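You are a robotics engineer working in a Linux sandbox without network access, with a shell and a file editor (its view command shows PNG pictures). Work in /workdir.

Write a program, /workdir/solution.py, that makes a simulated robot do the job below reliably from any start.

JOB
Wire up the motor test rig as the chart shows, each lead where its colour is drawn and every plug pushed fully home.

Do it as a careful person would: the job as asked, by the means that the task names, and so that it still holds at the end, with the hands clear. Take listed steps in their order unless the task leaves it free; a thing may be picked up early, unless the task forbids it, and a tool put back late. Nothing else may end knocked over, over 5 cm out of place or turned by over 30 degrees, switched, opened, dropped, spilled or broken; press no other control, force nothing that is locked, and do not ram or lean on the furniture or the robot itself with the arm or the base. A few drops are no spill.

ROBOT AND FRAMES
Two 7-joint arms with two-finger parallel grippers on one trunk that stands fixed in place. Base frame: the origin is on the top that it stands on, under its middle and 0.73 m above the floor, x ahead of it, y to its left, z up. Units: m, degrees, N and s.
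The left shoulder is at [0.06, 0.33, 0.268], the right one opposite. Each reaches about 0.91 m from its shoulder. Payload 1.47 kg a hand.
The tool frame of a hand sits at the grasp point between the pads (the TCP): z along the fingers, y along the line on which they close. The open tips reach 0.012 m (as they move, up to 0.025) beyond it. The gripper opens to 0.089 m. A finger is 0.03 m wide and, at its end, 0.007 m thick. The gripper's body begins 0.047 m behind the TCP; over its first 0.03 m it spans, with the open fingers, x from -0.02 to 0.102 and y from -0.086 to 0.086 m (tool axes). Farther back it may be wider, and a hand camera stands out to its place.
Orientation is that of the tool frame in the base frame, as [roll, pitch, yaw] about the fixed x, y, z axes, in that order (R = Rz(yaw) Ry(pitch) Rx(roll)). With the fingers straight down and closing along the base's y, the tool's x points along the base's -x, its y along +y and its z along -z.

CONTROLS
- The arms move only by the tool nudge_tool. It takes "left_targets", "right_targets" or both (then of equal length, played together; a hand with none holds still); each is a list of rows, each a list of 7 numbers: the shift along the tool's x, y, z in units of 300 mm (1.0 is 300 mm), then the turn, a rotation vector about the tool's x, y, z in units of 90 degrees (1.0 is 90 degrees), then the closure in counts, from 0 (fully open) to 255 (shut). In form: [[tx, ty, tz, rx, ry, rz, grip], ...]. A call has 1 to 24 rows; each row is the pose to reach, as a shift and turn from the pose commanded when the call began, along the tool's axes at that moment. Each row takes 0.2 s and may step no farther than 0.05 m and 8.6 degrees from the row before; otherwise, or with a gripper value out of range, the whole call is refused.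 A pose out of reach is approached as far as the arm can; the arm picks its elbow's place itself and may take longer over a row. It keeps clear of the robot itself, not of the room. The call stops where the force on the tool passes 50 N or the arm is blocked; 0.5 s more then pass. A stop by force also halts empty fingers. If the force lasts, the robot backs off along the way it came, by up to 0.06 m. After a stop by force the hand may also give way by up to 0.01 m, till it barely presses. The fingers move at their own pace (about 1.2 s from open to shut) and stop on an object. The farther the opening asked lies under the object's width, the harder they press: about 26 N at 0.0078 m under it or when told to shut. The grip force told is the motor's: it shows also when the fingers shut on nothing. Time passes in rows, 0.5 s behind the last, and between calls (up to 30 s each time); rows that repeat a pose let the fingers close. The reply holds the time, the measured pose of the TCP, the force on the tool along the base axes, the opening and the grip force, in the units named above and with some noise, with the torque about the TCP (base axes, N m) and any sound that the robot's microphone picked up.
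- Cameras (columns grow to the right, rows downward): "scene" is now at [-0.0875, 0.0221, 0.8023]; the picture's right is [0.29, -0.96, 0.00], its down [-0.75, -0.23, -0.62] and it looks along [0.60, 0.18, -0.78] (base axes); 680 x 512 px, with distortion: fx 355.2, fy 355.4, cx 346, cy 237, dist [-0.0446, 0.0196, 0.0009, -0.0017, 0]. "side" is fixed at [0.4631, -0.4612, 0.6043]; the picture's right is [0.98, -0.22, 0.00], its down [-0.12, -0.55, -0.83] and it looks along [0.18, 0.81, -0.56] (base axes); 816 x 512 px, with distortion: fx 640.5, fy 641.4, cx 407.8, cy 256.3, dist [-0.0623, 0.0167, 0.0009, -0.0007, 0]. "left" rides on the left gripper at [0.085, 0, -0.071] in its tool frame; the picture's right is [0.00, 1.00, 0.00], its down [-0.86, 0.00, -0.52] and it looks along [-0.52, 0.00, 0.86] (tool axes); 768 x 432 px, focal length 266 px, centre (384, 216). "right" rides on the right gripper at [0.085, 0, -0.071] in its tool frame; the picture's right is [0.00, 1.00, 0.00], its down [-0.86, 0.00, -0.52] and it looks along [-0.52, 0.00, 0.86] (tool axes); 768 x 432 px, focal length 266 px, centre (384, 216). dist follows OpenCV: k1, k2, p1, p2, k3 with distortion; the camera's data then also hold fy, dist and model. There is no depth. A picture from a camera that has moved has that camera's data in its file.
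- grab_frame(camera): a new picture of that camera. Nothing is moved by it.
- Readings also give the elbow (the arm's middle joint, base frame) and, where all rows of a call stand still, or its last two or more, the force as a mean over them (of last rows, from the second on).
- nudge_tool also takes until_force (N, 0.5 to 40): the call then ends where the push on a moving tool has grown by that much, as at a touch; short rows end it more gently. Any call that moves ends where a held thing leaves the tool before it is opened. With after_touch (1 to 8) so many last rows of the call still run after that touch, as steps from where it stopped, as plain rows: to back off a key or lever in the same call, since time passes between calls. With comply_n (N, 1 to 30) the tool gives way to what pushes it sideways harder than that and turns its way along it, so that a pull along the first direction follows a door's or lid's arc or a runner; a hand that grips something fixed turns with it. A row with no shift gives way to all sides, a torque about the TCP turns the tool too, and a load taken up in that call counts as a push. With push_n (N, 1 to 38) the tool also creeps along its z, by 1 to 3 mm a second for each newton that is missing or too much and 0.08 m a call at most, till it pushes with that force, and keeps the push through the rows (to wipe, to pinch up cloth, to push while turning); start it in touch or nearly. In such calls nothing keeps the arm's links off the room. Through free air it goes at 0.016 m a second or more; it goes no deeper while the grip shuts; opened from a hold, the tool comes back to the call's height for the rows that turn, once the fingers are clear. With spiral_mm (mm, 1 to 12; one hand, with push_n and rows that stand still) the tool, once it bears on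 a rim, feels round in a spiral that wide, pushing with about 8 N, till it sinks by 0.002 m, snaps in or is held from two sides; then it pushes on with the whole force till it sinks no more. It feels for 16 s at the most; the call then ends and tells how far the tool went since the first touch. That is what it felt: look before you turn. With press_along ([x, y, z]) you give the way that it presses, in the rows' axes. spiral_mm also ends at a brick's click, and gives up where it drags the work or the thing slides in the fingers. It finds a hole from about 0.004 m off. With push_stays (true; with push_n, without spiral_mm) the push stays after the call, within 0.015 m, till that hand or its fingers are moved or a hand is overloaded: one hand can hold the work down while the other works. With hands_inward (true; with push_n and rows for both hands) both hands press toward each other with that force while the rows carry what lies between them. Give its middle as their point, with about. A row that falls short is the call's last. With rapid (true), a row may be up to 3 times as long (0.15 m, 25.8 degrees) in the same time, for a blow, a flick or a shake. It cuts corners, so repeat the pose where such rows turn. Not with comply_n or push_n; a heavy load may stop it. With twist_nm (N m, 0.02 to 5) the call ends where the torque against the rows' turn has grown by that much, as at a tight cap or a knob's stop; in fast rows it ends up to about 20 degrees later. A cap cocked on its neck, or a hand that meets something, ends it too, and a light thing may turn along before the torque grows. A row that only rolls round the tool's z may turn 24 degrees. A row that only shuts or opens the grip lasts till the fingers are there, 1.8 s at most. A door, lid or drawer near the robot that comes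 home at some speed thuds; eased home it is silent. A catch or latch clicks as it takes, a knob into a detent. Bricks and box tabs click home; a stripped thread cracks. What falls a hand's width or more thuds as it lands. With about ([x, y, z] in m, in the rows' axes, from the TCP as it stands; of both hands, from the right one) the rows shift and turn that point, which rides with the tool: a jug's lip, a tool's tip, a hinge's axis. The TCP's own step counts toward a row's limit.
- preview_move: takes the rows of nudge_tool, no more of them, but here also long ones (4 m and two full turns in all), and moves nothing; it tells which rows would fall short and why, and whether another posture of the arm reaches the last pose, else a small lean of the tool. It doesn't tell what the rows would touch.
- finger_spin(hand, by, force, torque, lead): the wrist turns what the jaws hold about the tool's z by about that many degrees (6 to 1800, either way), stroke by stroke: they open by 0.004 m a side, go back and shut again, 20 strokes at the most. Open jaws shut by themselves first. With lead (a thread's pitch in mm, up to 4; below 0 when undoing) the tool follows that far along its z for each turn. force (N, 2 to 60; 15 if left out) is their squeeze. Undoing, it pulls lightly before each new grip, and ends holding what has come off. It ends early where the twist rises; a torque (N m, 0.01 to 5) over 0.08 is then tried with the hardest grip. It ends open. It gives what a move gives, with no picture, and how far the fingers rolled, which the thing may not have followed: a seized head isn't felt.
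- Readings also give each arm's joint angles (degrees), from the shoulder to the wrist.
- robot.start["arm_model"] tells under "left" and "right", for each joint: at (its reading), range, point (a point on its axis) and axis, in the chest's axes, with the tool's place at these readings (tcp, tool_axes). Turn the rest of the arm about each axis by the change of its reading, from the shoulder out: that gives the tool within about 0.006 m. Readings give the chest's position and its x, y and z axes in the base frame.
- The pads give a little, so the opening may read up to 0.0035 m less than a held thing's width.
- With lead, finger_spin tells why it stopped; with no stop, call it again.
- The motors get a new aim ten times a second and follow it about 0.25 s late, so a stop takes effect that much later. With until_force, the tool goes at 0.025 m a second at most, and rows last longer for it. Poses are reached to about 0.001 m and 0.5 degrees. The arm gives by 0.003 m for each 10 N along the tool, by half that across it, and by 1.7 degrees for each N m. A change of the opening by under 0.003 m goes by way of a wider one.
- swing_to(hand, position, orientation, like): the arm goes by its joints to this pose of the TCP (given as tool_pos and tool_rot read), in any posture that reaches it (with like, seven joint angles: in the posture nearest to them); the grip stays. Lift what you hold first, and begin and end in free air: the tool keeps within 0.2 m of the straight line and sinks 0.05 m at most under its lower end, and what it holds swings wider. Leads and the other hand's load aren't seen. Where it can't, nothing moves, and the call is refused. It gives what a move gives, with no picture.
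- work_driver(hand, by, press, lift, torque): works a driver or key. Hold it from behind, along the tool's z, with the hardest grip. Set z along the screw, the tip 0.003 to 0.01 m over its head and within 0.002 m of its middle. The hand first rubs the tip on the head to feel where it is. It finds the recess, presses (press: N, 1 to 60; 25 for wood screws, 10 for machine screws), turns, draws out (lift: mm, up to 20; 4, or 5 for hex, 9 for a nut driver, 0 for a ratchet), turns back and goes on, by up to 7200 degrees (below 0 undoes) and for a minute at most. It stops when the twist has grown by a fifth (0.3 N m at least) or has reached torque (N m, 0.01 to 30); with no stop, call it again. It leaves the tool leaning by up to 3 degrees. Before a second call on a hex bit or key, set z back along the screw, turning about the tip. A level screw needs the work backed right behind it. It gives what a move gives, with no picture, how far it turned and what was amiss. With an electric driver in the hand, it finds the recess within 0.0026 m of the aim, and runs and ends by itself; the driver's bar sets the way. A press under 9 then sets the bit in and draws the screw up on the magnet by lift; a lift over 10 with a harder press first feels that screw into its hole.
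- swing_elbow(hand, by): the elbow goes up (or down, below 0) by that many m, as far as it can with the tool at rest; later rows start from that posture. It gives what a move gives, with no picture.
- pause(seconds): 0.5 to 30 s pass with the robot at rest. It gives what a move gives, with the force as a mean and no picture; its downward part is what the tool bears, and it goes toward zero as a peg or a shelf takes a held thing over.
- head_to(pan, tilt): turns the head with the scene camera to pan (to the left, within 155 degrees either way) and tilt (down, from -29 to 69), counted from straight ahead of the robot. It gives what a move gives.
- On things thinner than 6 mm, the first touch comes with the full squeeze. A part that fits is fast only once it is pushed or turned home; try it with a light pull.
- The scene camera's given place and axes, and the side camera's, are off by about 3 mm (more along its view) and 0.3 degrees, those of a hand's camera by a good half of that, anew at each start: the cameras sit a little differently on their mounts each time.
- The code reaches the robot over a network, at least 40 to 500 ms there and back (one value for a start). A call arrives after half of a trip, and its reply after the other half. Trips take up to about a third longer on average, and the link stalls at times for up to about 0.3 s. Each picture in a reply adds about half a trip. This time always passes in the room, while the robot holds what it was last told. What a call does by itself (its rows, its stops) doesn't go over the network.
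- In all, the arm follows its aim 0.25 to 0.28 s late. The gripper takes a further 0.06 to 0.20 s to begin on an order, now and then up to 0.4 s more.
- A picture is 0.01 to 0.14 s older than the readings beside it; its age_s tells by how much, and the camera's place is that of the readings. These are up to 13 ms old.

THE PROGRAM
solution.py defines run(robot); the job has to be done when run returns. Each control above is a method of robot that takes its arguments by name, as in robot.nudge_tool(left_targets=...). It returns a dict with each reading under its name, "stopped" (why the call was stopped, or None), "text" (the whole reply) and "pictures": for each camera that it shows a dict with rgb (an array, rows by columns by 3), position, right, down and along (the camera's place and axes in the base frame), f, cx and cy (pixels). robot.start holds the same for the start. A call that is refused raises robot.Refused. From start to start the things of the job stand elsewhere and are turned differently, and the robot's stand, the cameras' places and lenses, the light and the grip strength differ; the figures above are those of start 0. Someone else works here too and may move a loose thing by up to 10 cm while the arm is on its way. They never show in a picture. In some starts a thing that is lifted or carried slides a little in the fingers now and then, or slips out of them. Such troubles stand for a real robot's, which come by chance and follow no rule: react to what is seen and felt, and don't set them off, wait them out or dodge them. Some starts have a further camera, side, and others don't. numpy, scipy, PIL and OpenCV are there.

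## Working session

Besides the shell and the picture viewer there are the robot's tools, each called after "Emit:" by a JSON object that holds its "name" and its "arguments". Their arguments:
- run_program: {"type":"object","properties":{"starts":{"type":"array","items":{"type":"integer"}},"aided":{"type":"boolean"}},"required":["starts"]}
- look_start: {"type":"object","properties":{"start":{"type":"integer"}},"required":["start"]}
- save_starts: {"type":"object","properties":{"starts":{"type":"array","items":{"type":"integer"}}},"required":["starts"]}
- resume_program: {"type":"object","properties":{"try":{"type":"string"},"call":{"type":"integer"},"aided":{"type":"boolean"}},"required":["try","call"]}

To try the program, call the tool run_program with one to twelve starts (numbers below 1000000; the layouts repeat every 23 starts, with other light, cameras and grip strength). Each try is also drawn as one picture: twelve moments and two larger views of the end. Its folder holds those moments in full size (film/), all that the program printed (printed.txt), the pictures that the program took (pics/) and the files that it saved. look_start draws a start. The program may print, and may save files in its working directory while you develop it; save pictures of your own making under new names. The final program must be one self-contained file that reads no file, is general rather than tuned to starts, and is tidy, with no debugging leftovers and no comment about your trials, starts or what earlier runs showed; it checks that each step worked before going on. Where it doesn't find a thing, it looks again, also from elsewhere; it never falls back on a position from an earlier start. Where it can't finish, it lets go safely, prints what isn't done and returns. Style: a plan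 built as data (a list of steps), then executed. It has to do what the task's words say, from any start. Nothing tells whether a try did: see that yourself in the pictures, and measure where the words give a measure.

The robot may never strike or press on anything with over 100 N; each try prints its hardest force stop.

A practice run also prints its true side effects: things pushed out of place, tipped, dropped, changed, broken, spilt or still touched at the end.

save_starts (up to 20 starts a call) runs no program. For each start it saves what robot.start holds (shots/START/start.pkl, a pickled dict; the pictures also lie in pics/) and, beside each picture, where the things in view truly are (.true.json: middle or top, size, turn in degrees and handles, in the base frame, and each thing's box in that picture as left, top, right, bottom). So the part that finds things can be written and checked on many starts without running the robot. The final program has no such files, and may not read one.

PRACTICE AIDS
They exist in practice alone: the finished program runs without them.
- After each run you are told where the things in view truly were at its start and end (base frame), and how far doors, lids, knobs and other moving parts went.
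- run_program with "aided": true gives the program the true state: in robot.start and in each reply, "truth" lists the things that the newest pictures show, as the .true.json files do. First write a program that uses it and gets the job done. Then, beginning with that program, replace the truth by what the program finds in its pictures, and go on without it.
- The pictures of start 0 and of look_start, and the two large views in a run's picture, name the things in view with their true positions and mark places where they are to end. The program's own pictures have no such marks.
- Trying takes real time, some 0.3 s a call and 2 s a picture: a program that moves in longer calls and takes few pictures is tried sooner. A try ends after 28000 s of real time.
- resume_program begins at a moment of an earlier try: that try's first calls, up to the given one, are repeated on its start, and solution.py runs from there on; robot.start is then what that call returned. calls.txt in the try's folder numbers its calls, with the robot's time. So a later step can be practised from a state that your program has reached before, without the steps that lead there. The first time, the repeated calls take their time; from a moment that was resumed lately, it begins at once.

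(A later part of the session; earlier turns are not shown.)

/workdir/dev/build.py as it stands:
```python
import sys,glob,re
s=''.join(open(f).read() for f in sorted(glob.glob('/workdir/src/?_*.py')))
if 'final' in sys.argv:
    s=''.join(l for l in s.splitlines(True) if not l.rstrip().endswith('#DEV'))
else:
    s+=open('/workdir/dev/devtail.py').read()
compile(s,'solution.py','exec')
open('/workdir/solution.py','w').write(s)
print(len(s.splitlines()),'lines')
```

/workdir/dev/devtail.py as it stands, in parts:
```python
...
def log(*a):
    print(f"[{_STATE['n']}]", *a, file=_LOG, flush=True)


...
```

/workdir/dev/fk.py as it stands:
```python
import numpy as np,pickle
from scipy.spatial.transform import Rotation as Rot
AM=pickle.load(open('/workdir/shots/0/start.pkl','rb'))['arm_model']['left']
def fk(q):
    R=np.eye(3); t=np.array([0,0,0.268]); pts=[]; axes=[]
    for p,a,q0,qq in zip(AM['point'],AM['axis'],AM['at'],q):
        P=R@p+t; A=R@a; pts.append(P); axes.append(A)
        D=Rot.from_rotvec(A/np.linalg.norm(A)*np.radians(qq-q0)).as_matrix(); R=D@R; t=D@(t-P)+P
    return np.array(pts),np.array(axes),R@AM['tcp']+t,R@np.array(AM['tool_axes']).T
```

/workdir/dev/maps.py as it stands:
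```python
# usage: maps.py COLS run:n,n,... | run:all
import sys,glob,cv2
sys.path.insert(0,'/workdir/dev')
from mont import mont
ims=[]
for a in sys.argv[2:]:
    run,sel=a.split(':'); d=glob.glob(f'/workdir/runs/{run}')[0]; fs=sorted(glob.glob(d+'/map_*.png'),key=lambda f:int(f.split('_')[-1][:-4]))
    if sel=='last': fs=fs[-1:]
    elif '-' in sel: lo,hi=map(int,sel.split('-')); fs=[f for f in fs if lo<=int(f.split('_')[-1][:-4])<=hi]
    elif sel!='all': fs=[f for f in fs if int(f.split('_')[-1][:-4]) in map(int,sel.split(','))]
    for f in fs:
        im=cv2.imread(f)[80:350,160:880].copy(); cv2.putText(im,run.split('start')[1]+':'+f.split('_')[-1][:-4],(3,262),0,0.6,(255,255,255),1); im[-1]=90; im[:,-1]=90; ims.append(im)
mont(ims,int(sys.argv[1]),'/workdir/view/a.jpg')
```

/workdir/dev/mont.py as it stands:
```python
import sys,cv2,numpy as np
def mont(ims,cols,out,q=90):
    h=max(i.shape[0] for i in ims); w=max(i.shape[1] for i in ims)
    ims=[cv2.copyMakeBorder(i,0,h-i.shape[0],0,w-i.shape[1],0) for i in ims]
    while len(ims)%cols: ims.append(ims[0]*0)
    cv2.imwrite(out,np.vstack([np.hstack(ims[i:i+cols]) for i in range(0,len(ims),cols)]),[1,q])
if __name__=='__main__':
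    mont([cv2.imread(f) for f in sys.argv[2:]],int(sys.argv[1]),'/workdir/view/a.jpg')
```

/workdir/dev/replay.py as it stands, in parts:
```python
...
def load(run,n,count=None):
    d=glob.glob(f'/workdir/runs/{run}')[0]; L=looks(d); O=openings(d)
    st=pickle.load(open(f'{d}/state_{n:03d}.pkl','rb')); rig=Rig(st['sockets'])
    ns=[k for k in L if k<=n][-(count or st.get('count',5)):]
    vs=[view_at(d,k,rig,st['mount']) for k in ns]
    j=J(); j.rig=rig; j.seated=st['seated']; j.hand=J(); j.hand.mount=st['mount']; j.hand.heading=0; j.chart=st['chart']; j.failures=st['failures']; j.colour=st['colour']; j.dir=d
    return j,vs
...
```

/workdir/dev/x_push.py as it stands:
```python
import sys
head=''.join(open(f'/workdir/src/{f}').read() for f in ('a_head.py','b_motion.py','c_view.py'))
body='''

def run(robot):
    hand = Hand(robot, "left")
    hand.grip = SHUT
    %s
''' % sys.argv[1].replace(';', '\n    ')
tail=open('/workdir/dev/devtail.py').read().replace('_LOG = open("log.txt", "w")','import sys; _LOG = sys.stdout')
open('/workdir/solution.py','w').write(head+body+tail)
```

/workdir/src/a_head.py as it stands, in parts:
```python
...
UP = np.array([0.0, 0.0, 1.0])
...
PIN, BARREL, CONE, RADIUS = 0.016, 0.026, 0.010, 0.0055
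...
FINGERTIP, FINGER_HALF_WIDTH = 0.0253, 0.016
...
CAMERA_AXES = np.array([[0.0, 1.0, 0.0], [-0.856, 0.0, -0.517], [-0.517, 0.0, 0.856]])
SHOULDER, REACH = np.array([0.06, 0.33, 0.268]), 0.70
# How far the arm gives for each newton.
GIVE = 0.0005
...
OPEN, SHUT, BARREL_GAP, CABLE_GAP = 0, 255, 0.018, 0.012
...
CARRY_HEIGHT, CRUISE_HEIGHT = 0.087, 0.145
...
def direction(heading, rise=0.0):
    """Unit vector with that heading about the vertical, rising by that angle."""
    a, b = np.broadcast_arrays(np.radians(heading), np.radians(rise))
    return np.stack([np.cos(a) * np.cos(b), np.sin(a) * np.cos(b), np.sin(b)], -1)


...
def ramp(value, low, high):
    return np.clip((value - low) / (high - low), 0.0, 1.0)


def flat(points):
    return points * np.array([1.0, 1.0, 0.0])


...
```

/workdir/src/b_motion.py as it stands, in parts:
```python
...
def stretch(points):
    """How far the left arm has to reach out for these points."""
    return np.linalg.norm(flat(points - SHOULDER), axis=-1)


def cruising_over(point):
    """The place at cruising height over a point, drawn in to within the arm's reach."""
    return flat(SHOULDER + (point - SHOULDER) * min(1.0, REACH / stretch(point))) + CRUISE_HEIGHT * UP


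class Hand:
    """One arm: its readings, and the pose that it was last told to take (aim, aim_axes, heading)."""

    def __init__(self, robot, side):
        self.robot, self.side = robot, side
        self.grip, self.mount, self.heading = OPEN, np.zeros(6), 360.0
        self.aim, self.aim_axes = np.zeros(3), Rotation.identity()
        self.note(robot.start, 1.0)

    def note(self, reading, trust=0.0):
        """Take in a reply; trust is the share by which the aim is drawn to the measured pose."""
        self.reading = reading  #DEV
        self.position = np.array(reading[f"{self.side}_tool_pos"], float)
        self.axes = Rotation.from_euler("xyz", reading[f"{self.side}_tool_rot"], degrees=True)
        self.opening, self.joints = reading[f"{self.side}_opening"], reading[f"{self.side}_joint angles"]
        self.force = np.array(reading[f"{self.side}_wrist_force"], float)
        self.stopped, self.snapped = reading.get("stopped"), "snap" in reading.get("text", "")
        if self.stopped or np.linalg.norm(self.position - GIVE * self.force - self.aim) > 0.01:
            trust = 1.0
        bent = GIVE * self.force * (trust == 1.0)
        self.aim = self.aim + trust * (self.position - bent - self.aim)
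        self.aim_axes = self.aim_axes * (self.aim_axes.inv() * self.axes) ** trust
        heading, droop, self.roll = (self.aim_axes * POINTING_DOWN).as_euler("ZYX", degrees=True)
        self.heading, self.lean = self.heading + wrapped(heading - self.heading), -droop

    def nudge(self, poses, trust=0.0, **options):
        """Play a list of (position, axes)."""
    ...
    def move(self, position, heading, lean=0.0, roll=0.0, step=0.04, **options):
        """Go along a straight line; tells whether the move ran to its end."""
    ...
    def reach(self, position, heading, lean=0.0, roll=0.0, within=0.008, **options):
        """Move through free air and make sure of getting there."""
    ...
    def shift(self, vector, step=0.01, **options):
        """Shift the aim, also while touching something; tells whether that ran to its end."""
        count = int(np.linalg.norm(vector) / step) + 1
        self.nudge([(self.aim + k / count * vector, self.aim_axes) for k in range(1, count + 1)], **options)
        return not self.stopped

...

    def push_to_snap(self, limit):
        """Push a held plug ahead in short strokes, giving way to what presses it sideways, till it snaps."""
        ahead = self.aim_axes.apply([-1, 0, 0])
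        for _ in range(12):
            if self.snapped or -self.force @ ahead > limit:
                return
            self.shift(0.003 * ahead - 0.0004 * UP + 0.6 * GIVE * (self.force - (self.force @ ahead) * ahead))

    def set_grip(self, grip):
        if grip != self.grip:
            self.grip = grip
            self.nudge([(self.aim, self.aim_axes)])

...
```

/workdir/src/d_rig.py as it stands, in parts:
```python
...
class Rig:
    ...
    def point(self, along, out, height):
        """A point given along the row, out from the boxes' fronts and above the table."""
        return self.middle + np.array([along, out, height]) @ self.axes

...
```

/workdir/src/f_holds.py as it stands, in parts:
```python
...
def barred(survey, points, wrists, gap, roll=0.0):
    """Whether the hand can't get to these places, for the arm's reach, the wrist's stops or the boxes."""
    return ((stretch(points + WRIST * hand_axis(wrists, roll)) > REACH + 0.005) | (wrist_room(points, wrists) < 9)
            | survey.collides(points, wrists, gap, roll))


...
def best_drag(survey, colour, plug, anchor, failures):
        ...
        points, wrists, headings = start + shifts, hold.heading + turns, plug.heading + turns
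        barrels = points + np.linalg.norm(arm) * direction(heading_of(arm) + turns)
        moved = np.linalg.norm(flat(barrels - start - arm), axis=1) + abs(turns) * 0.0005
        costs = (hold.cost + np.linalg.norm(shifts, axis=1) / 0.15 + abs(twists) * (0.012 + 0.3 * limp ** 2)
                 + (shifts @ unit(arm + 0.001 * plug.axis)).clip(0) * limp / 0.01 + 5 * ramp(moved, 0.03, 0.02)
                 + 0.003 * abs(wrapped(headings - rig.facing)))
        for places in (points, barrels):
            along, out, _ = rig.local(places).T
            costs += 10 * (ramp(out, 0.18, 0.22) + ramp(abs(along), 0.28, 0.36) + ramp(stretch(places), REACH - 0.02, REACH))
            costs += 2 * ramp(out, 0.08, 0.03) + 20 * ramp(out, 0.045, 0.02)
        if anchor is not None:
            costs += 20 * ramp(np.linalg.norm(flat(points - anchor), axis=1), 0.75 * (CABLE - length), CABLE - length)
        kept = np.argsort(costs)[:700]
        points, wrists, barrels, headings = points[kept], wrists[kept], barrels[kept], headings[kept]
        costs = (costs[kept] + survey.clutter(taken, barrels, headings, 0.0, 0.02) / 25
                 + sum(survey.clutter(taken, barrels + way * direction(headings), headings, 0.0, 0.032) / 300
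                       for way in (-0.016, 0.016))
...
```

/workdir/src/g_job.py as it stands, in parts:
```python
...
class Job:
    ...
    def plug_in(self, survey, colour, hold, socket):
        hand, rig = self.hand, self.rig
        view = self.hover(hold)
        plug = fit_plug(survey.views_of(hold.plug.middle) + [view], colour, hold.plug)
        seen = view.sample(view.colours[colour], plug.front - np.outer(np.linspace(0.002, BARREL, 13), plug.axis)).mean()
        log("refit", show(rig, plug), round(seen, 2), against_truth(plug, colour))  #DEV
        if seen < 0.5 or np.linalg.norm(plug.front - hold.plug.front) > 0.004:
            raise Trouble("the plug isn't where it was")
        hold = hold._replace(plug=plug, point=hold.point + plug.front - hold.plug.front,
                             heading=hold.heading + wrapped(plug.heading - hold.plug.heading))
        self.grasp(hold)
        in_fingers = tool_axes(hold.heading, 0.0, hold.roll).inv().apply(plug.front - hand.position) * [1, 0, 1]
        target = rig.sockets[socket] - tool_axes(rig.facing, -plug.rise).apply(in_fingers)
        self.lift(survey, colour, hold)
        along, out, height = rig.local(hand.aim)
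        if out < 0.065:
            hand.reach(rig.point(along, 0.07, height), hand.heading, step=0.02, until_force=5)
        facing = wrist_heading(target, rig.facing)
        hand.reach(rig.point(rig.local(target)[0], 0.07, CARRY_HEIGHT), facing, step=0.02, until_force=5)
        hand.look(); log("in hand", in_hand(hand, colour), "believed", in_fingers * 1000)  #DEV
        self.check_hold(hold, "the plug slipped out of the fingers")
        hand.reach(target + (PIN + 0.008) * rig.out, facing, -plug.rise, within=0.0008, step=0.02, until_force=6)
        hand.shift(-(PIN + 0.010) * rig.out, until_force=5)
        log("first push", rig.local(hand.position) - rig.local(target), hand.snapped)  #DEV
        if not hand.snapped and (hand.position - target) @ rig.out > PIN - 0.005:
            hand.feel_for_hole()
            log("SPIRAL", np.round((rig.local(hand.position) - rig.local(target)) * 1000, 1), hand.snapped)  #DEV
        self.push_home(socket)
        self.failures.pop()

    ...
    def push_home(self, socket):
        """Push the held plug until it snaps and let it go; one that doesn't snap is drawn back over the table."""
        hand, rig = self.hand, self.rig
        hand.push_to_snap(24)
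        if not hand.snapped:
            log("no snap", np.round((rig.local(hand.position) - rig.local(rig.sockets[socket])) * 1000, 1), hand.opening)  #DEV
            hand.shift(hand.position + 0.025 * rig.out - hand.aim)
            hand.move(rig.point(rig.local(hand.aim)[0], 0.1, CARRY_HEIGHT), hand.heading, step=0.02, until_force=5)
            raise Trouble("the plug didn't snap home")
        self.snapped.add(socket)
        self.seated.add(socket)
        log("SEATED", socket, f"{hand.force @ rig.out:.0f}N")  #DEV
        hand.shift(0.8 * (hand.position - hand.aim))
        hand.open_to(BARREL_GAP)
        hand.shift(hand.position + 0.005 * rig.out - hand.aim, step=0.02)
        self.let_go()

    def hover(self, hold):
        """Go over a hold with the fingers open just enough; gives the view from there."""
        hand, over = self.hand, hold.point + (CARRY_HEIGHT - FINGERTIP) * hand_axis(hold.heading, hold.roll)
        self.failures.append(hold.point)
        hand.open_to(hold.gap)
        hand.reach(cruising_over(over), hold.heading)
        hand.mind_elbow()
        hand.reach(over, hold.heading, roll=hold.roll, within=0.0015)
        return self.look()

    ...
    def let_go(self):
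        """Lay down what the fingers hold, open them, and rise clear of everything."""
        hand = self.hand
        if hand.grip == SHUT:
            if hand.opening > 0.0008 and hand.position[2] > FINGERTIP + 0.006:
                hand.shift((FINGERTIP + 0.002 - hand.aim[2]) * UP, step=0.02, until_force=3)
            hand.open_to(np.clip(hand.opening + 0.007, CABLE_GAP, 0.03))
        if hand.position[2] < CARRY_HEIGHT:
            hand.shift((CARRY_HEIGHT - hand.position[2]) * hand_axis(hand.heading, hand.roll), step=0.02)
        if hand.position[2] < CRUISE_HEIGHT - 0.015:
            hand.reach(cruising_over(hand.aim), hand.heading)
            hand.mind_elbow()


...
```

View /workdir/view/a.jpg

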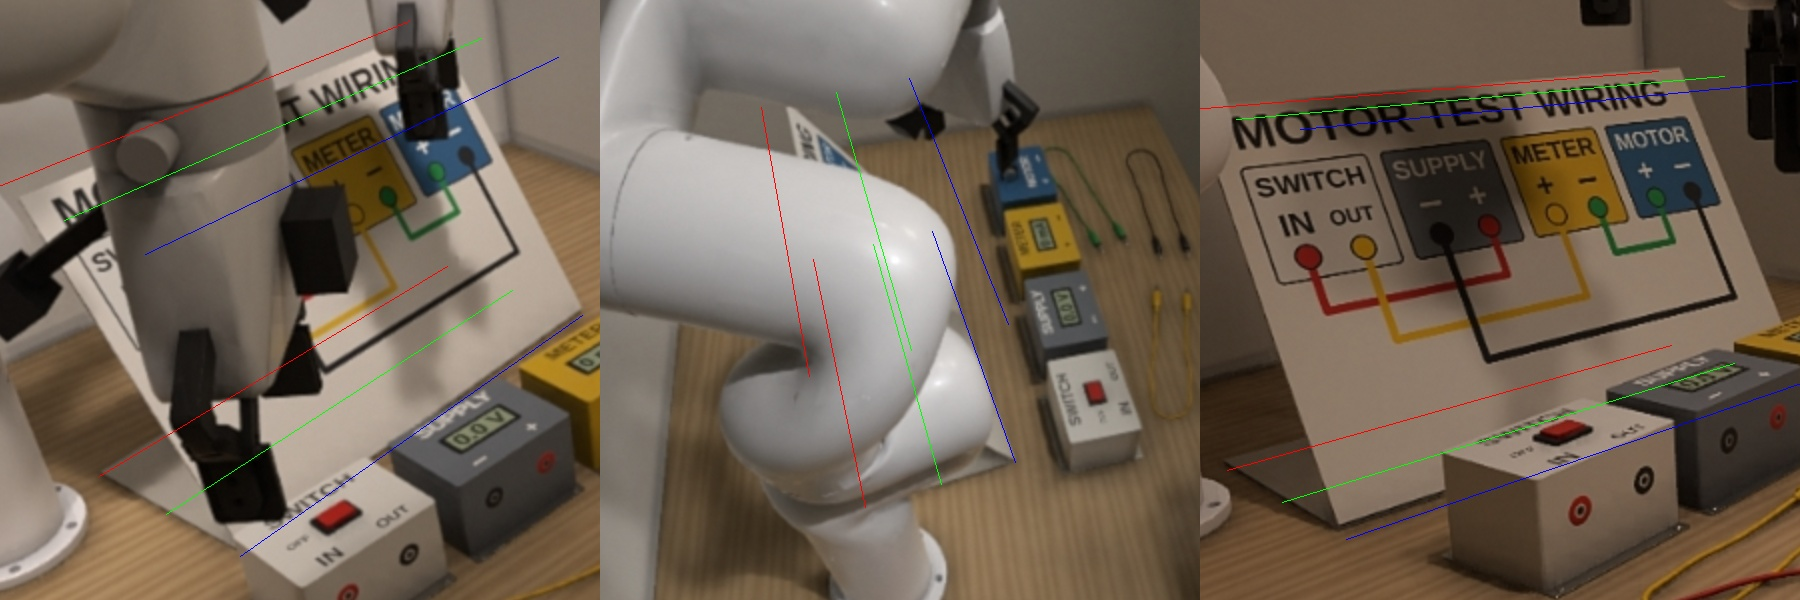

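```bash
cd /workdir && cat > dev/arm_chart.py <<'EOF'
import glob,re,json,sys,numpy as np
sys.path.insert(0,'/workdir/dev')
from scipy.spatial.transform import Rotation as Rot
def chart(s):
    c=[x for x in json.load(open(f'/workdir/shots/{s%23}/pics/000_scene.true.json'))['things'] if x['name']=='wiring chart'][0]
    a=np.radians(c['yaw']); u=np.array([np.cos(a),np.sin(a),0]); n=np.array([np.sin(a),-np.cos(a),0]); C=np.array(c['centre'])*[1,1,0]
    top=C-0.085*n+[0,0,0.265]; bot=C+0.085*n
    A,B=np.meshgrid(np.linspace(-.21,.21,85),np.linspace(0,.5,30))
    return (top+A[...,None]*u+B[...,None]*(bot-top)).reshape(-1,3)
def local(P,j1,j2):
    return Rot.from_euler('ZY',[j1,j2],degrees=True).inv().apply(P-[0.06,0.33,0.268])
def rows(pattern):
    for d in sorted(glob.glob(pattern)):
        s=int(d.split('start')[1])
        try: L=open(d+'/log.txt').readlines()
        except: continue
        for l in L:
            m=re.search(r' J \[([^\]]*)\]',l)
            if m: yield d[-11:],s,l.split()[0],[float(x) for x in m[1].split()],'leant' in l
if __name__=='__main__':
    from fk import *
    for q in ([-17,66,15,48,0,0,0],[0,0,0,0,0,0,0]):
        p,a,t,R=fk(q); print(p[:4].round(3),a[:3].round(2))
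    out=[]
    for d,s,n,J,hit in rows('/workdir/runs/0[12]*'):
        if abs(J[0])>120: continue
        L=local(chart(s),J[0],J[1])
        dist=np.where(L[:,2]>0,np.hypot(L[:,0],L[:,1]),np.linalg.norm(L,axis=1)); k=dist.argmin()
        out.append((dist[k],d,n,J,L[k].round(3),hit))
    out.sort(key=lambda r:r[0])
    seen={}
    for r in out:
        seen[r[1],r[5]]=seen.get((r[1],r[5]),0)+1
        if seen[r[1],r[5]]<=(3 if r[5] else 2) and (r[0]<0.09 or r[5]): print(f'{r[0]:.4f}',*r[1:])
EOF
python3 dev/arm_chart.py
```

```text
[[0.06  0.33  0.268]
 [0.06  0.33  0.268]
 [0.316 0.408 0.387]
 [0.34  0.401 0.341]] [[ 0.    0.   -1.  ]
 [-0.29  0.96  0.  ]
 [-0.87 -0.27 -0.41]]
[[0.06  0.33  0.268]
 [0.06  0.33  0.268]
 [0.06  0.33  0.561]
 [0.112 0.33  0.561]] [[ 0.  0. -1.]
 [ 0.  1.  0.]
 [ 0.  0. -1.]]Traceback (most recent call last):
  File "/workdir/dev/arm_chart.py", line 25, in <module>
    for d,s,n,J,hit in rows('/workdir/runs/0[12]*'):
                       ~~~~^^^^^^^^^^^^^^^^^^^^^^^^
  File "/workdir/dev/arm_chart.py", line 19, in rows
    if m: yield d[-11:],s,l.split()[0],[float(x) for x in m[1].split()],'leant' in l
                                        ~~~~~^^^
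ValueError: could not convert string to float: '-24.2,'
```

```bash
cd /workdir && sed -i "s/m\[1\].split()/m[1].replace(',',' ').split()/; s/\[j1,j2\],degrees/[-j1,j2],degrees/" dev/arm_chart.py && python3 dev/arm_chart.py | tail -n +15
```

```text
0.0625 015_start14 .44 [-1.0, 81.0, -13.0] [0.018 0.06  0.092] True
0.0625 015_start14 .48 [-1.0, 81.0, -15.0] [0.018 0.06  0.092] False
0.0643 020_start27 .215 [-17.0, 67.0, 15.0, 47.0] [0.032 0.056 0.068] True
0.0644 015_start14 .47 [-0.0, 80.0, -16.0] [0.019 0.062 0.091] False
0.0646 015_start14 .43 [-1.0, 77.0, -13.0] [0.024 0.06  0.091] True
0.0649 020_start27 .214 [-17.0, 66.0, 15.0, 48.0] [0.033 0.056 0.068] True
0.0665 016_start14 .300 [-24.0, 56.0, 23.0, 59.0] [0.064 0.018 0.089] False
0.0674 020_start27 .213 [-17.0, 62.0, 16.0, 47.0] [0.038 0.056 0.065] False
0.0674 020_start27 .216 [-17.0, 62.0, 16.0, 46.0] [0.038 0.056 0.065] True
0.0677 020_start27 .212 [-25.0, 54.0, 17.0, 68.0] [0.051 0.045 0.065] False
0.0684 016_start14 .303 [-28.0, 54.0, 22.0, 68.0] [0.068 0.011 0.088] False
0.0694 020_start24 .245 [-20.0, 63.0, 21.0, 49.0] [0.047 0.051 0.086] False
0.0694 020_start24 .246 [-20.0, 63.0, 21.0, 50.0] [0.047 0.051 0.086] False
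0.0708 017_start34 .183 [-22.0, 56.0, 19.0, 59.0] [0.058 0.04  0.081] False
0.0713 020_start28 .247 [-22.0, 43.0, 15.0, 85.0] [0.053 0.048 0.045] False
0.0713 020_start28 .248 [-22.0, 43.0, 14.0, 85.0] [0.053 0.048 0.045] False
0.0716 010_start14 .197 [-20.3, 53.5, 62.7, 76.9, -42.5, 83.4, -143.3] [0.067 0.026 0.085] False
0.0723 010_start14 .199 [-34.4, 51.1, 64.1, 82.2, -42.5, 82.6, -152.8] [ 0.072 -0.002  0.085] False
0.0725 017_start34 .185 [-25.0, 53.0, 18.0, 68.0] [0.064 0.035 0.079] False
0.0747 /010_start8 .60 [-45.2, 61.9, 79.1, 85.8, -52.6, 83.6, -100.0] [0.071 0.023 0.127] False
0.0756 /010_start8 .151 [-56.8, 60.3, 88.8, 109.0, -53.9, 79.1, -87.4] [ 0.075 -0.006  0.126] False
0.0816 /010_start3 .42 [-46.7, 46.5, 68.1, 96.1, -37.2, 70.7, -95.2] [0.069 0.043 0.068] False
0.0820 /012_start0 .65 [-3.0, 72.0, 0.0] [0.031 0.076 0.07 ] False
0.0832 /010_start3 .118 [-29.8, 57.8, 33.7, 59.9, -29.9, 69.9, -44.0] [0.049 0.067 0.064] False
0.0835 /012_start0 .66 [-3.0, 69.0, 0.0] [0.034 0.076 0.068] False
0.0836 017_start36 .182 [-22.0, 52.0, 13.0, 69.0] [0.076 0.035 0.092] False
0.0836 017_start36 .183 [-22.0, 52.0, 13.0, 69.0] [0.076 0.035 0.092] False
0.0848 017_start26 .192 [-34.0, 51.0, 27.0, 74.0] [0.056 0.064 0.064] False
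0.0849 017_start26 .189 [-35.0, 50.0, 27.0, 76.0] [0.058 0.062 0.064] False
0.0851 013_start14 .50 [-21.0, 43.0, 16.0] [0.082 0.024 0.072] False
0.0858 013_start14 .52 [-23.0, 42.0, 15.0] [0.083 0.02  0.071] False
0.0863 /016_start0 .208 [-25.0, 43.0, 18.0, 86.0] [0.074 0.045 0.065] False
0.0863 /016_start0 .209 [-25.0, 43.0, 17.0, 85.0] [0.074 0.045 0.065] False
```

```bash
cd /workdir && python3 dev/arm_chart.py | sed -n 11,15p; grep -h -B1 -A3 "elbow" runs/020_start2[47]/log.txt | grep " J " | sed -E 's/ +/ /g; s/F \[[^]]*\]//' | cut -c1-110 | head -24
cat > dev/arm_ik.py <<'EOF'
import sys; sys.path.insert(0,'/workdir/dev')
from arm_chart import *
from fk import *
from scipy import optimize
def ik(P,j3,heading=135):
    R=(Rot.from_euler('z',heading,degrees=True)*Rot.from_euler('y',180,degrees=True)).as_matrix()
    def f(x):
        p,a,t,Rt=fk([x[0],x[1],j3,*x[2:]]); return np.r_[(t-P)*10,(Rt-R)[:,2]]
    x=optimize.least_squares(f,[-10,50,70,0,80,0]).x
    return x
def clear(s,J):
    L=local(chart(s),J[0],J[1]); return np.where(L[:,2]>0,np.hypot(L[:,0],L[:,1]),np.linalg.norm(L,axis=1)).min()
def un(u,n,z): return np.array([(u+n)/2**.5,(u-n)/2**.5,z])
if __name__=='__main__':
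    for name,P in (('s7 in',un(.851,.134,.062)),('s7 pre',un(.851,.158,.062)),('s7 carry',un(.851,.184,.087)),('s6 pre',un(.797,.158,.062)),('table 20deg',np.array([.06+.7*np.cos(.35),.33+.7*np.sin(.35),.025])),('table 10deg',np.array([.06+.7*np.cos(.17),.33+.7*np.sin(.17),.025])),('table 0deg',np.array([.76,.33,.025])),('table -10',np.array([.06+.7*np.cos(.17),.33-.7*np.sin(.17),.025]))):
        for j3 in (30,15,0,-15):
            J=ik(P,j3); c=np.array([clear(s,J) for s in range(23)])
            print(name,j3,J[:2].round(),'min',np.sort(c)[:4].round(3),np.argsort(c)[:4])
EOF
python3 dev/arm_ik.py
```

```text
 [ 0.  1.  0.]
 [ 0.  0. -1.]]
0.0537 020_start25 .196 [-22.0, 55.0, 18.0, 60.0] [0.049 0.021 0.065] False
0.0559 020_start25 .198 [-25.0, 52.0, 18.0, 69.0] [0.053 0.017 0.063] False
0.0625 015_start14 .44 [-1.0, 81.0, -13.0] [0.018 0.06  0.092] True
 .4 t11.4 unz [551.6 184.2 280.1] h134.9 J [-33. -10. 36. 120.]  op 0.0887 
 .5 t12.6 unz [551.7 184.1 280.1] h134.9 J [-33. -11. 36. 120.]  op 0.0887 elbow ['left hand out of reach, app
 .7 t15.2 unz [682. 170.3 139.1] h135.2 J [-19. 39. 32. 82.]  op 0.0887 
 .8 t16.5 unz [682.4 170.2 139.1] h135.2 J [-13. 36. 23. 83.]  op 0.0887 elbow ['left hand out of reach, appro
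 .10 t19.7 unz [761.7 149.5 134.8] h175.3 J [-26. 30. 19. 94.]  op 0.0887 
 .12 t23.0 unz [621.4 161.1 136.7] h100.3 J [-34. 13. 35. 119.]  op 0.0887 
 .13 t24.1 unz [621.3 161. 136.4] h100.3 J [-33. 13. 35. 119.]  op 0.0887 elbow ['left hand out of reach, appr
 .15 t27.3 unz [480.9 171.5 141.2] h135.2 J [-12. 17. 36. 113.]  op 0.0887 
 .16 t28.4 unz [481.2 171.5 141.2] h135.2 J [-12. 17. 36. 113.]  op 0.0887 elbow ['left hand out of reach, app
 .18 t31.6 unz [520.9 161.8 134.8] h170.3 J [-21. -0. 31. 134.]  op 0.0887 
 .19 t32.7 unz [520.8 161.9 134.8] h170.3 J [-21. -0. 31. 134.]  op 0.0887 elbow ['left hand out of reach, app
 .21 t36.0 unz [401.3 152.7 135. ] h95.2 J [ -9. -14. 33. 146.]  op 0.0887 
 .22 t37.1 unz [401.4 152.7 135. ] h95.2 J [ -9. -14. 33. 146.]  op 0.0887 elbow ['left hand out of reach, app
 .24 t41.3 unz [579.6 100.5 199.9] h135.0 J [-10. 29. 30. 92.]  op 0.0887 
 .25 t42.6 unz [579.3 100.6 199.8] h135.0 J [-1. 27. 18. 92.]  op 0.0887 elbow ['left hand out of reach, appro
 .27 t48.0 unz [699.3 235.9 146.3] h135.1 J [-25. 25. 25. 104.]  op 0.0887 
 .29 t50.3 unz [780.2 125.6 145.6] h135.1 J [-45. 25. 29. 107.]  op 0.0887 
 .30 t51.5 unz [780.2 125.7 145.5] h135.1 J [-45. 25. 29. 107.]  op 0.0887 elbow ['left hand out of reach, app
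 .32 t54.0 unz [620.6 124.4 145.3] h135.1 J [-46. -2. 38. 138.]  op 0.0887 
 .33 t55.1 unz [621. 124.5 145.4] h135.1 J [-46. -2. 38. 138.]  op 0.0887 elbow ['left hand out of reach, appr
 .35 t57.7 unz [460.5 126.3 144. ] h135.1 J [-28. -30. 41. 159.]  op 0.0887 
 .36 t59.3 unz [460.8 126.4 144. ] h135.1 J [ 2. -24. 11. 161.]  op 0.0887 elbow ['left hand out of reach, app
 .38 t61.6 unz [540.8 235.2 145.4] h135.1 J [ -5. 5. 16. 130.]  op 0.0887 
 .69 t117.7 unz [780.3 124.8 144.3] h135.0 J [-42. 24. 26. 107.]  op 0.0889 
s7 in 30 [-35.  52.] min [0.054 0.059 0.064 0.069] [ 2  5  4 11]
s7 in 15 [-26.  49.] min [0.059 0.066 0.071 0.076] [ 2  5  4 14]
s7 in 0 [-16.  48.] min [0.063 0.071 0.077 0.081] [ 2  5  4 14]
s7 in -15 [-6. 49.] min [0.066 0.075 0.082 0.085] [ 2  5  4 14]
s7 pre 30 [-32.  55.] min [0.051 0.058 0.063 0.066] [ 2  5  4 14]
s7 pre 15 [-23.  52.] min [0.056 0.065 0.07  0.073] [ 2  5  4 14]
s7 pre 0 [-14.  51.] min [0.061 0.071 0.077 0.078] [ 2  5  4 14]
s7 pre -15 [-4. 52.] min [0.065 0.075 0.081 0.082] [ 2  5  4 14]
s7 carry 30 [-28.  57.] min [0.05  0.059 0.063 0.064] [ 2  5  4 14]
s7 carry 15 [-20.  54.] min [0.055 0.065 0.071 0.071] [ 2  5  4 14]
s7 carry 0 [-12.  53.] min [0.06  0.071 0.076 0.076] [ 2  5  4 14]
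s7 carry -15 [-4. 54.] min [0.064 0.075 0.081 0.081] [ 2  5  4 14]
s6 pre 30 [-34.  45.] min [0.061 0.066 0.072 0.079] [2 5 4 9]
s6 pre 15 [-23.  42.] min [0.066 0.072 0.078 0.086] [ 2  5  4 11]
s6 pre 0 [-11.  41.] min [0.07  0.076 0.083 0.09 ] [ 2  5  4 14]
s6 pre -15 [ 0. 42.] min [0.073 0.079 0.087 0.094] [ 2  5  4 14]
table 20deg 30 [-35.  66.] min [0.037 0.047 0.048 0.049] [ 2  5 14 11]
table 20deg 15 [-28.  63.] min [0.042 0.054 0.054 0.058] [ 2 14  5  4]
table 20deg 0 [-20.  62.] min [0.047 0.059 0.061 0.065] [ 2 14  5  4]
table 20deg -15 [-13.  63.] min [0.051 0.064 0.066 0.071] [ 2 14  5  4]
table 10deg 30 [-24.  66.] min [0.041 0.051 0.055 0.057] [ 2 14  5 11]
table 10deg 15 [-17.  63.] min [0.048 0.06  0.062 0.066] [ 2 14  5  4]
table 10deg 0 [-10.  62.] min [0.054 0.067 0.068 0.073] [ 2 14  5  4]
table 10deg -15 [-2. 63.] min [0.059 0.073 0.074 0.079] [ 2  5 14  4]
table 0deg 30 [-14.  66.] min [0.047 0.058 0.063 0.067] [ 2 14  5 11]
table 0deg 15 [-8. 63.] min [0.055 0.068 0.069 0.075] [ 2 14  5  4]
table 0deg 0 [-0. 62.] min [0.061 0.074 0.077 0.081] [ 2  5 14  4]
table 0deg -15 [ 8. 63.] min [0.066 0.078 0.084 0.085] [ 2  5 14  4]
table -10 30 [-5. 66.] min [0.055 0.068 0.07  0.076] [ 2 14  5  4]
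table -10 15 [ 2. 63.] min [0.062 0.075 0.078 0.082] [ 2  5 14  4]
table -10 0 [10. 62.] min [0.068 0.079 0.086 0.087] [ 2  5 14  4]
table -10 -15 [17. 63.] min [0.073 0.082 0.09  0.093] [ 2  5  4 14]
```

```bash
cd /workdir && python3 - <<'EOF'
import json,numpy as np
r=[]
for s in range(23):
    t=json.load(open(f'/workdir/shots/{s}/pics/000_scene.true.json'))['things']
    r+=[(round(float(np.hypot(x['centre'][0]-.06,x['centre'][1]-.33)),3),s,x['name'][:3]) for x in t if x['name'].endswith('plug')]
print(sorted(r)[-8:])
EOF
ls runs/020_start27/pics | grep -E "^(198|16|15|23|24)" | grep png | tr '\n' ' '; grep -E "in hand" runs/020_start27/log.txt runs/020_start40/log.txt| cut -c1-90; sed -n 196,203p runs/020_start27/calls.txt
python3 dev/x_push.py 'hand.look();print(hand.position,hand.force)'
```

```text
[(0.641, 22, 'bla'), (0.647, 19, 'bla'), (0.647, 20, 'bla'), (0.662, 16, 'bla'), (0.671, 1, 'bla'), (0.674, 6, 'bla'), (0.674, 7, 'bla'), (0.678, 22, 'bla')]
150_left.png 168_left.png 234_left.png runs/020_start27/log.txt:[48] in hand None believed [-18.8932  -0.      22.1053]
runs/020_start27/log.txt:[85] in hand None believed [-18.5562  -0.      19.7   ]
runs/020_start27/log.txt:[122] in hand None believed [-19.4599   0.      19.7   ]
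runs/020_start27/log.txt:[162] in hand None believed [-18.2872  -0.      19.6   ]
runs/020_start27/log.txt:[198] in hand None believed [-18.8975  -0.      19.8   ]
runs/020_start27/log.txt:[239] in hand None believed [-17.9583   0.      20.8974]
runs/020_start27/log.txt:[276] in hand None believed [-20.1627   0.      19.8   ]
runs/020_start27/log.txt:[312] in hand None believed [-19.9312  -0.      19.6   ]
runs/020_start27/log.txt:[349] in hand None believed [-17.568   0.     19.9  ]
runs/020_start40/log.txt:[52] in hand None believed [-21.3244  -0.      21.0878]
runs/020_start40/log.txt:[92] in hand None believed [-19.1412   0.      19.6   ]
runs/020_start40/log.txt:[132] in hand None believed [-18.8647  -0.      19.9   ]
runs/020_start40/log.txt:[171] in hand None believed [-18.6773  -0.      19.6   ]
runs/020_start40/log.txt:[204] in hand None believed [-18.4146  -0.      19.5   ]
runs/020_start40/log.txt:[263] in hand None believed [-19.8113  -0.      20.    ]
runs/020_start40/log.txt:[330] in hand None believed [-19.8264   0.      19.7   ]
runs/020_start40/log.txt:[397] in hand None believed [-18.8226   0.      19.9   ]
196 345.3 s nudge_tool
197 353.0 s nudge_tool
198 353.4 s grab_frame
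199 356.1 s nudge_tool
200 357.4 s nudge_tool
201 359.0 s nudge_tool
202 365.4 s nudge_tool
203 366.5 s nudge_tool
```

Emit:
{"name": "resume_program", "arguments": {"try": "020_start27", "call": 211}}

```text
start 27: the program ran to its end; ended at 376 s after 1 calls; force stops 0; side effects: rig black plug b is still touched; picture: runs/021_start27/film.png
truly, at the start (base frame, m): red test lead middle [0.439, 0.07, 0.002]; red test plug middle [0.552, 0.098, 0.006], turned -146.0 degrees; red test plug middle [0.534, 0.136, 0.006], turned 173.0 degrees; yellow test lead middle [0.48, 0.197, 0.002]; yellow test plug middle [0.592, 0.228, 0.006], turned -138.0 degrees; yellow test plug middle [0.574, 0.265, 0.006], turned -168.0 degrees; green test lead middle [0.723, 0.492, 0.002]; green test plug middle [0.661, 0.371, 0.006], turned 66.0 degrees; green test plug middle [0.627, 0.396, 0.006], turned 53.0 degrees; black test lead middle [0.782, 0.379, 0.002]; black test plug middle [0.691, 0.278, 0.006], turned 51.0 degrees; black test plug middle [0.665, 0.31, 0.006], turned 38.0 degrees; wiring chart middle [0.314, 0.515, 0.133], turned 51.0 degrees
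truly, at the end (base frame, m): red test lead middle [0.444, 0.06, 0.002]; red test plug middle [0.552, 0.098, 0.006], turned -112.0 degrees; red test plug middle [0.533, 0.136, 0.006], turned -74.0 degrees; yellow test lead middle [0.547, 0.233, 0.023]; yellow test plug middle [0.556, 0.379, 0.042], turned 165.0 degrees; yellow test plug middle [0.402, 0.225, 0.042], turned -96.0 degrees; green test lead middle [0.731, 0.374, 0.019]; green test plug middle [0.594, 0.417, 0.042], turned 148.0 degrees; green test plug middle [0.652, 0.475, 0.042], turned 45.0 degrees; black test lead middle [0.808, 0.38, 0.008]; black test plug middle [0.69, 0.279, 0.006], turned -66.0 degrees; black test plug middle [0.694, 0.509, 0.039], turned -48.0 degrees; wiring chart middle [0.314, 0.515, 0.133], turned 51.0 degrees
  .1 look
[0.7005 0.5017 0.0587] [ 18.9 -16.2   1. ]
```

```bash
cd /workdir && ls runs/021_start27/pics runs/020_start27/pics | head -30 | tr '\n' ' '; cat dev/pics.py | head -40; ls runs/021_start27/film
```

```text
runs/020_start27/pics: 000_left.json 000_left.png 000_right.json 000_right.png 000_scene.json 000_scene.png 000_side.json 000_side.png 006_left.json 006_left.png 009_left.json 009_left.png 011_left.json 011_left.png 015_left.json 015_left.png 019_left.json 019_left.png 022_left.json 022_left.png 026_left.json 026_left.png 030_left.json 030_left.png 033_left.json 033_left.png 035_left.json 035_left.png 039_left.json # usage: pics.py RUNDIR cols [ov | look call numbers...]  -> view/a.jpg
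import sys,glob,re,cv2,json,numpy as np
sys.path.insert(0,'/workdir/dev')
from mont import mont
def looks(d):
    ns=[int(m[1]) for l in open(d+'/log.txt') if (m:=re.match(r'\s+\.(\d+) look',l))]
    fs=[f for f in sorted(glob.glob(d+'/pics/*_left.png')+glob.glob(d+'/pics/*_right.png')) if not f.split('/')[-1].startswith('000')]
    return dict(zip(ns,fs))
if __name__=='__main__':
    ims=[]
    for arg in sys.argv[2:]:
        d,sel=arg.split(':'); d=glob.glob(f'/workdir/runs/{d}')[0]; L=looks(d)
        if sel=='ov': ns=[n for n,f in L.items() if json.load(open(f[:-3]+'json'))['position'][2]>0.29 and n>20]
        elif sel=='last': ns=[max(L)]
        else: ns=[max(n for n in L if n<=int(x)) for x in sel.split(',')]
        for n in ns:
            im=cv2.imread(L[n]); 
            g=np.clip(130/np.median(im[...,2]),1,2); im=np.clip(im*g,0,255).astype(np.uint8)
            if json.load(open(L[n][:-3]+'json'))['position'][2]>0.29: im=cv2.resize(im[0:300,110:643],None,fx=1.2,fy=1.2,interpolation=cv2.INTER_CUBIC)
            im=np.ascontiguousarray(im); cv2.putText(im,f"{d.split('start')[1]}:{n}",(5,20),0,0.7,(255,255,255),2); ims.append(im)
    mont(ims,int(sys.argv[1]),'/workdir/view/a.jpg')
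00_0s.png
01_21s.png
02_47s.png
03_67s.png
04_93s.png
05_110s.png
06_141s.png
07_168s.png
08_217s.png
09_262s.png
10_327s.png
11_376s.png
```

```bash
cd /workdir && python3 - <<'EOF'
p='src/b_motion.py'; s=open(p).read()
s=s.replace("if self.stopped or np.linalg.norm(self.position - GIVE * self.force - self.aim) > 0.01:",
            "if self.stopped or np.linalg.norm(self.position - self.aim) > 0.01 + 2 * GIVE * np.linalg.norm(self.force):")
old=s[s.index("    def push_to_snap("):s.index("    def set_grip(")]
new='''    def push_plug(self, force):
        """Push a held plug on in short strokes up to that force, giving way sideways; tells whether it snapped."""
        ahead, snapped = direction(self.heading), False
        for _ in range(12):
            if -self.force @ ahead > force:
                break
            self.shift(0.003 * ahead - 0.0004 * UP + 0.6 * GIVE * (self.force - (self.force @ ahead) * ahead))
            snapped |= self.snapped
        return snapped

    def rock(self, angle):
        """Tip a held plug up by that angle, about its pin."""
        pin = np.array([-0.026, 0.0, FINGERTIP - RADIUS])
        axes = self.aim_axes * Rotation.from_euler("y", -angle, degrees=True)
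        self.nudge([(self.aim + self.aim_axes.apply(pin) - axes.apply(pin), axes)] * 2)

'''
s=s.replace(old,new)
open(p,'w').write(s)
EOF
python3 dev/x_push.py 'print(hand.push_plug(16));hand.rock(-4);print(hand.lean, hand.push_plug(16));hand.rock(-4);print(hand.lean, hand.push_plug(16))'
```

```text
(no output)
```

Emit:
{"name": "resume_program", "arguments": {"try": "020_start27", "call": 202}}

```text
start 27: the program ran to its end; ended at 377 s after 10 calls; force stops 0; side effects: rig black plug b is still touched; picture: runs/022_start27/film.png
truly, at the start (base frame, m): red test lead middle [0.439, 0.07, 0.002]; red test plug middle [0.552, 0.098, 0.006], turned -146.0 degrees; red test plug middle [0.534, 0.136, 0.006], turned 173.0 degrees; yellow test lead middle [0.48, 0.197, 0.002]; yellow test plug middle [0.592, 0.228, 0.006], turned -138.0 degrees; yellow test plug middle [0.574, 0.265, 0.006], turned -168.0 degrees; green test lead middle [0.723, 0.492, 0.002]; green test plug middle [0.661, 0.371, 0.006], turned 66.0 degrees; green test plug middle [0.627, 0.396, 0.006], turned 53.0 degrees; black test lead middle [0.782, 0.379, 0.002]; black test plug middle [0.691, 0.278, 0.006], turned 51.0 degrees; black test plug middle [0.665, 0.31, 0.006], turned 38.0 degrees; wiring chart middle [0.314, 0.515, 0.133], turned 51.0 degrees
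truly, at the end (base frame, m): red test lead middle [0.444, 0.06, 0.002]; red test plug middle [0.552, 0.098, 0.006], turned -112.0 degrees; red test plug middle [0.533, 0.136, 0.006], turned -74.0 degrees; yellow test lead middle [0.547, 0.233, 0.023]; yellow test plug middle [0.556, 0.379, 0.042], turned 165.0 degrees; yellow test plug middle [0.402, 0.225, 0.042], turned -96.0 degrees; green test lead middle [0.731, 0.374, 0.019]; green test plug middle [0.594, 0.417, 0.042], turned 148.0 degrees; green test plug middle [0.652, 0.475, 0.042], turned 45.0 degrees; black test lead middle [0.806, 0.383, 0.011]; black test plug middle [0.69, 0.278, 0.006], turned -68.0 degrees; black test plug middle [0.69, 0.513, 0.042], turned -50.0 degrees; wiring chart middle [0.314, 0.515, 0.133], turned 51.0 degrees
  .1 t366.4 unz [850.9 145.6  57.2] h494.9 J [-27.  50.  18.  73.] F [ 0.8  3.7 -0.4] op 0.0113   
  .2 t367.5 unz [850.6 145.5  57.5] h494.9 J [-27.  50.  18.  74.] F [ 3.1  7.4 -1.2] op 0.0113   
  .3 t368.6 unz [850.7 145.3  57.7] h494.9 J [-27.  50.  18.  74.] F [ 1.2 11.2 -0.1] op 0.0113   
  .4 t369.6 unz [850.8 142.8  58.1] h494.9 J [-28.  50.  18.  74.] F [-0.6  9.2  0.7] op 0.0113   
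  .5 t370.7 unz [850.4 141.8  58.3] h494.9 J [-28.  50.  18.  75.] F [ 1.1 13.1  2. ] op 0.0113   
  .6 t371.8 unz [850.2 141.5  58.5] h494.9 J [-28.  49.  19.  76.] F [ 3.7 17.  -1.4] op 0.0113   
False
  .7 t373.0 unz [850.2 139.   60.9] h494.9 J [-32.  48.  21.  79.] F [ 2.3 15.1 -0.2] op 0.0113   
  .8 t374.1 unz [850.  138.   60.9] h494.9 J [-32.  47.  21.  80.] F [ 4.3 18.7  0.1] op 0.0113   
-5.399975549177367 False
  .9 t375.3 unz [850.6 132.4  62.5] h494.9 J [-35.  46.  22.  82.] F [ 1.6 12.8  2.6] op 0.0113   ['heard: snap']
  .10 t376.4 unz [850.5 132.4  62.5] h494.9 J [-35.  46.  22.  82.] F [ 1.4 17.7  2. ] op 0.0113   
-9.399950772965045 False
```

```bash
cd /workdir && python3 - <<'EOF'
p='src/b_motion.py'; s=open(p).read()
old=s[s.index("    def push_plug("):s.index("    def rock(")]
new='''    def push_plug(self, force):
        """Push a held plug on in short strokes until it bears with that force, giving way sideways."""
        ahead = direction(self.heading)
        for _ in range(12):
            if -self.force @ ahead > force:
                return
            self.shift(0.003 * ahead - 0.0004 * UP + 0.6 * GIVE * (self.force - (self.force @ ahead) * ahead))

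'''
s=s.replace(old,new)
s=s.replace('''        self.stopped, self.snapped = reading.get("stopped"), "snap" in reading.get("text", "")
''','''        self.stopped = reading.get("stopped")
        self.snapped = self.grip == SHUT and (self.snapped or "snap" in reading.get("text", ""))
''')
s=s.replace('''        self.grip, self.mount, self.heading = OPEN, np.zeros(6), 360.0
''','''        self.grip, self.snapped, self.mount, self.heading = OPEN, False, np.zeros(6), 360.0
''')
old=s[s.index("def cruising_over("):s.index("class Hand:")]
new='''def within_reach(point, height):
    """The place at that height over a point, drawn in to within the arm's reach."""
    return flat(SHOULDER + (point - SHOULDER) * min(1.0, (REACH - 0.01) / stretch(point))) + height * UP


'''
s=s.replace(old,new)
open(p,'w').write(s)
p='src/a_head.py'; s=open(p).read()
s=s.replace('''SHOULDER, REACH = np.array([0.06, 0.33, 0.268]), 0.70
''','''# The left shoulder, and how far the wrist may reach down to the table with the upper arm clear of the chart.
SHOULDER, REACH = np.array([0.06, 0.33, 0.268]), 0.68
''')
open(p,'w').write(s)
p='src/g_job.py'; s=open(p).read()
s=s.replace('''        hand.push_to_snap(24)
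''','''        hand.push_plug(15)
        for angle in (-4, -4, 12, 4):
            if not hand.snapped:
                log("ROCK", angle)  #DEV
                hand.rock(angle)
                hand.push_plug(15)
''')
s=s.replace('''            hand.shift(hand.position + 0.025 * rig.out - hand.aim)
            hand.move(rig.point(rig.local(hand.aim)[0], 0.1, CARRY_HEIGHT), hand.heading, step=0.02, until_force=5)
''','''            hand.shift(hand.position + 0.025 * rig.out - hand.aim)
            hand.move(within_reach(hand.aim + 0.07 * rig.out, CARRY_HEIGHT), hand.heading, step=0.02, until_force=5)
''')
s=s.replace("cruising_over(over)","within_reach(over, CRUISE_HEIGHT)").replace("cruising_over(hand.aim)","within_reach(hand.aim, CRUISE_HEIGHT)")
s=s.replace('"""Push the held plug until it snaps and let it go; one that doesn\'t snap is drawn back over the table."""',
 '"""Push the held plug fully home, rocking it if it wedges; one that doesn\'t snap is drawn back over the table."""')
open(p,'w').write(s)
p='src/f_holds.py'; s=open(p).read()
s=s.replace("> REACH + 0.005)","> REACH)")
s=s.replace("ramp(stretch(places), REACH - 0.02, REACH)","ramp(stretch(places), REACH - 0.03, REACH)")
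open(p,'w').write(s)
EOF
grep -n "REACH" src/*.py | cut -c1-170; python3 dev/maps.py 2 020_start25:290-372
```

```text
src/a_head.py:32:SHOULDER, REACH = np.array([0.06, 0.33, 0.268]), 0.68
src/b_motion.py:32:    return flat(SHOULDER + (point - SHOULDER) * min(1.0, (REACH - 0.01) / stretch(point))) + height * UP
src/f_holds.py:20:    return ((stretch(points + WRIST * hand_axis(wrists, roll)) > REACH) | (wrist_room(points, wrists) < 9)
src/f_holds.py:111:            costs += 10 * (ramp(out, 0.18, 0.22) + ramp(abs(along), 0.28, 0.36) + ramp(stretch(places), REACH - 0.03, REACH))
```

View /workdir/view/a.jpg

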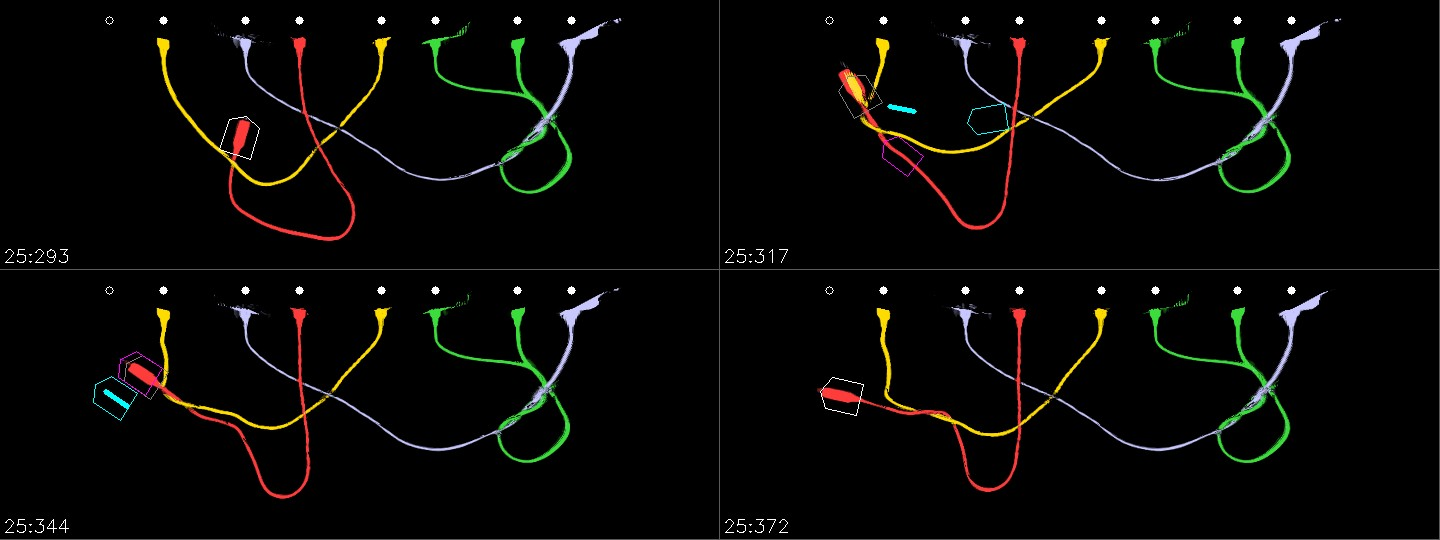

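```bash
cd /workdir && sed -i 's/0.07, CARRY_HEIGHT), facing, step=0.02, until_force=5)/0.07, CARRY_HEIGHT), facing, step=0.02, until_force=6)/' src/g_job.py && python3 dev/build.py && rm -rf backup/src_022 && cp -r src backup/src_022
```

```text
1318 lines
```

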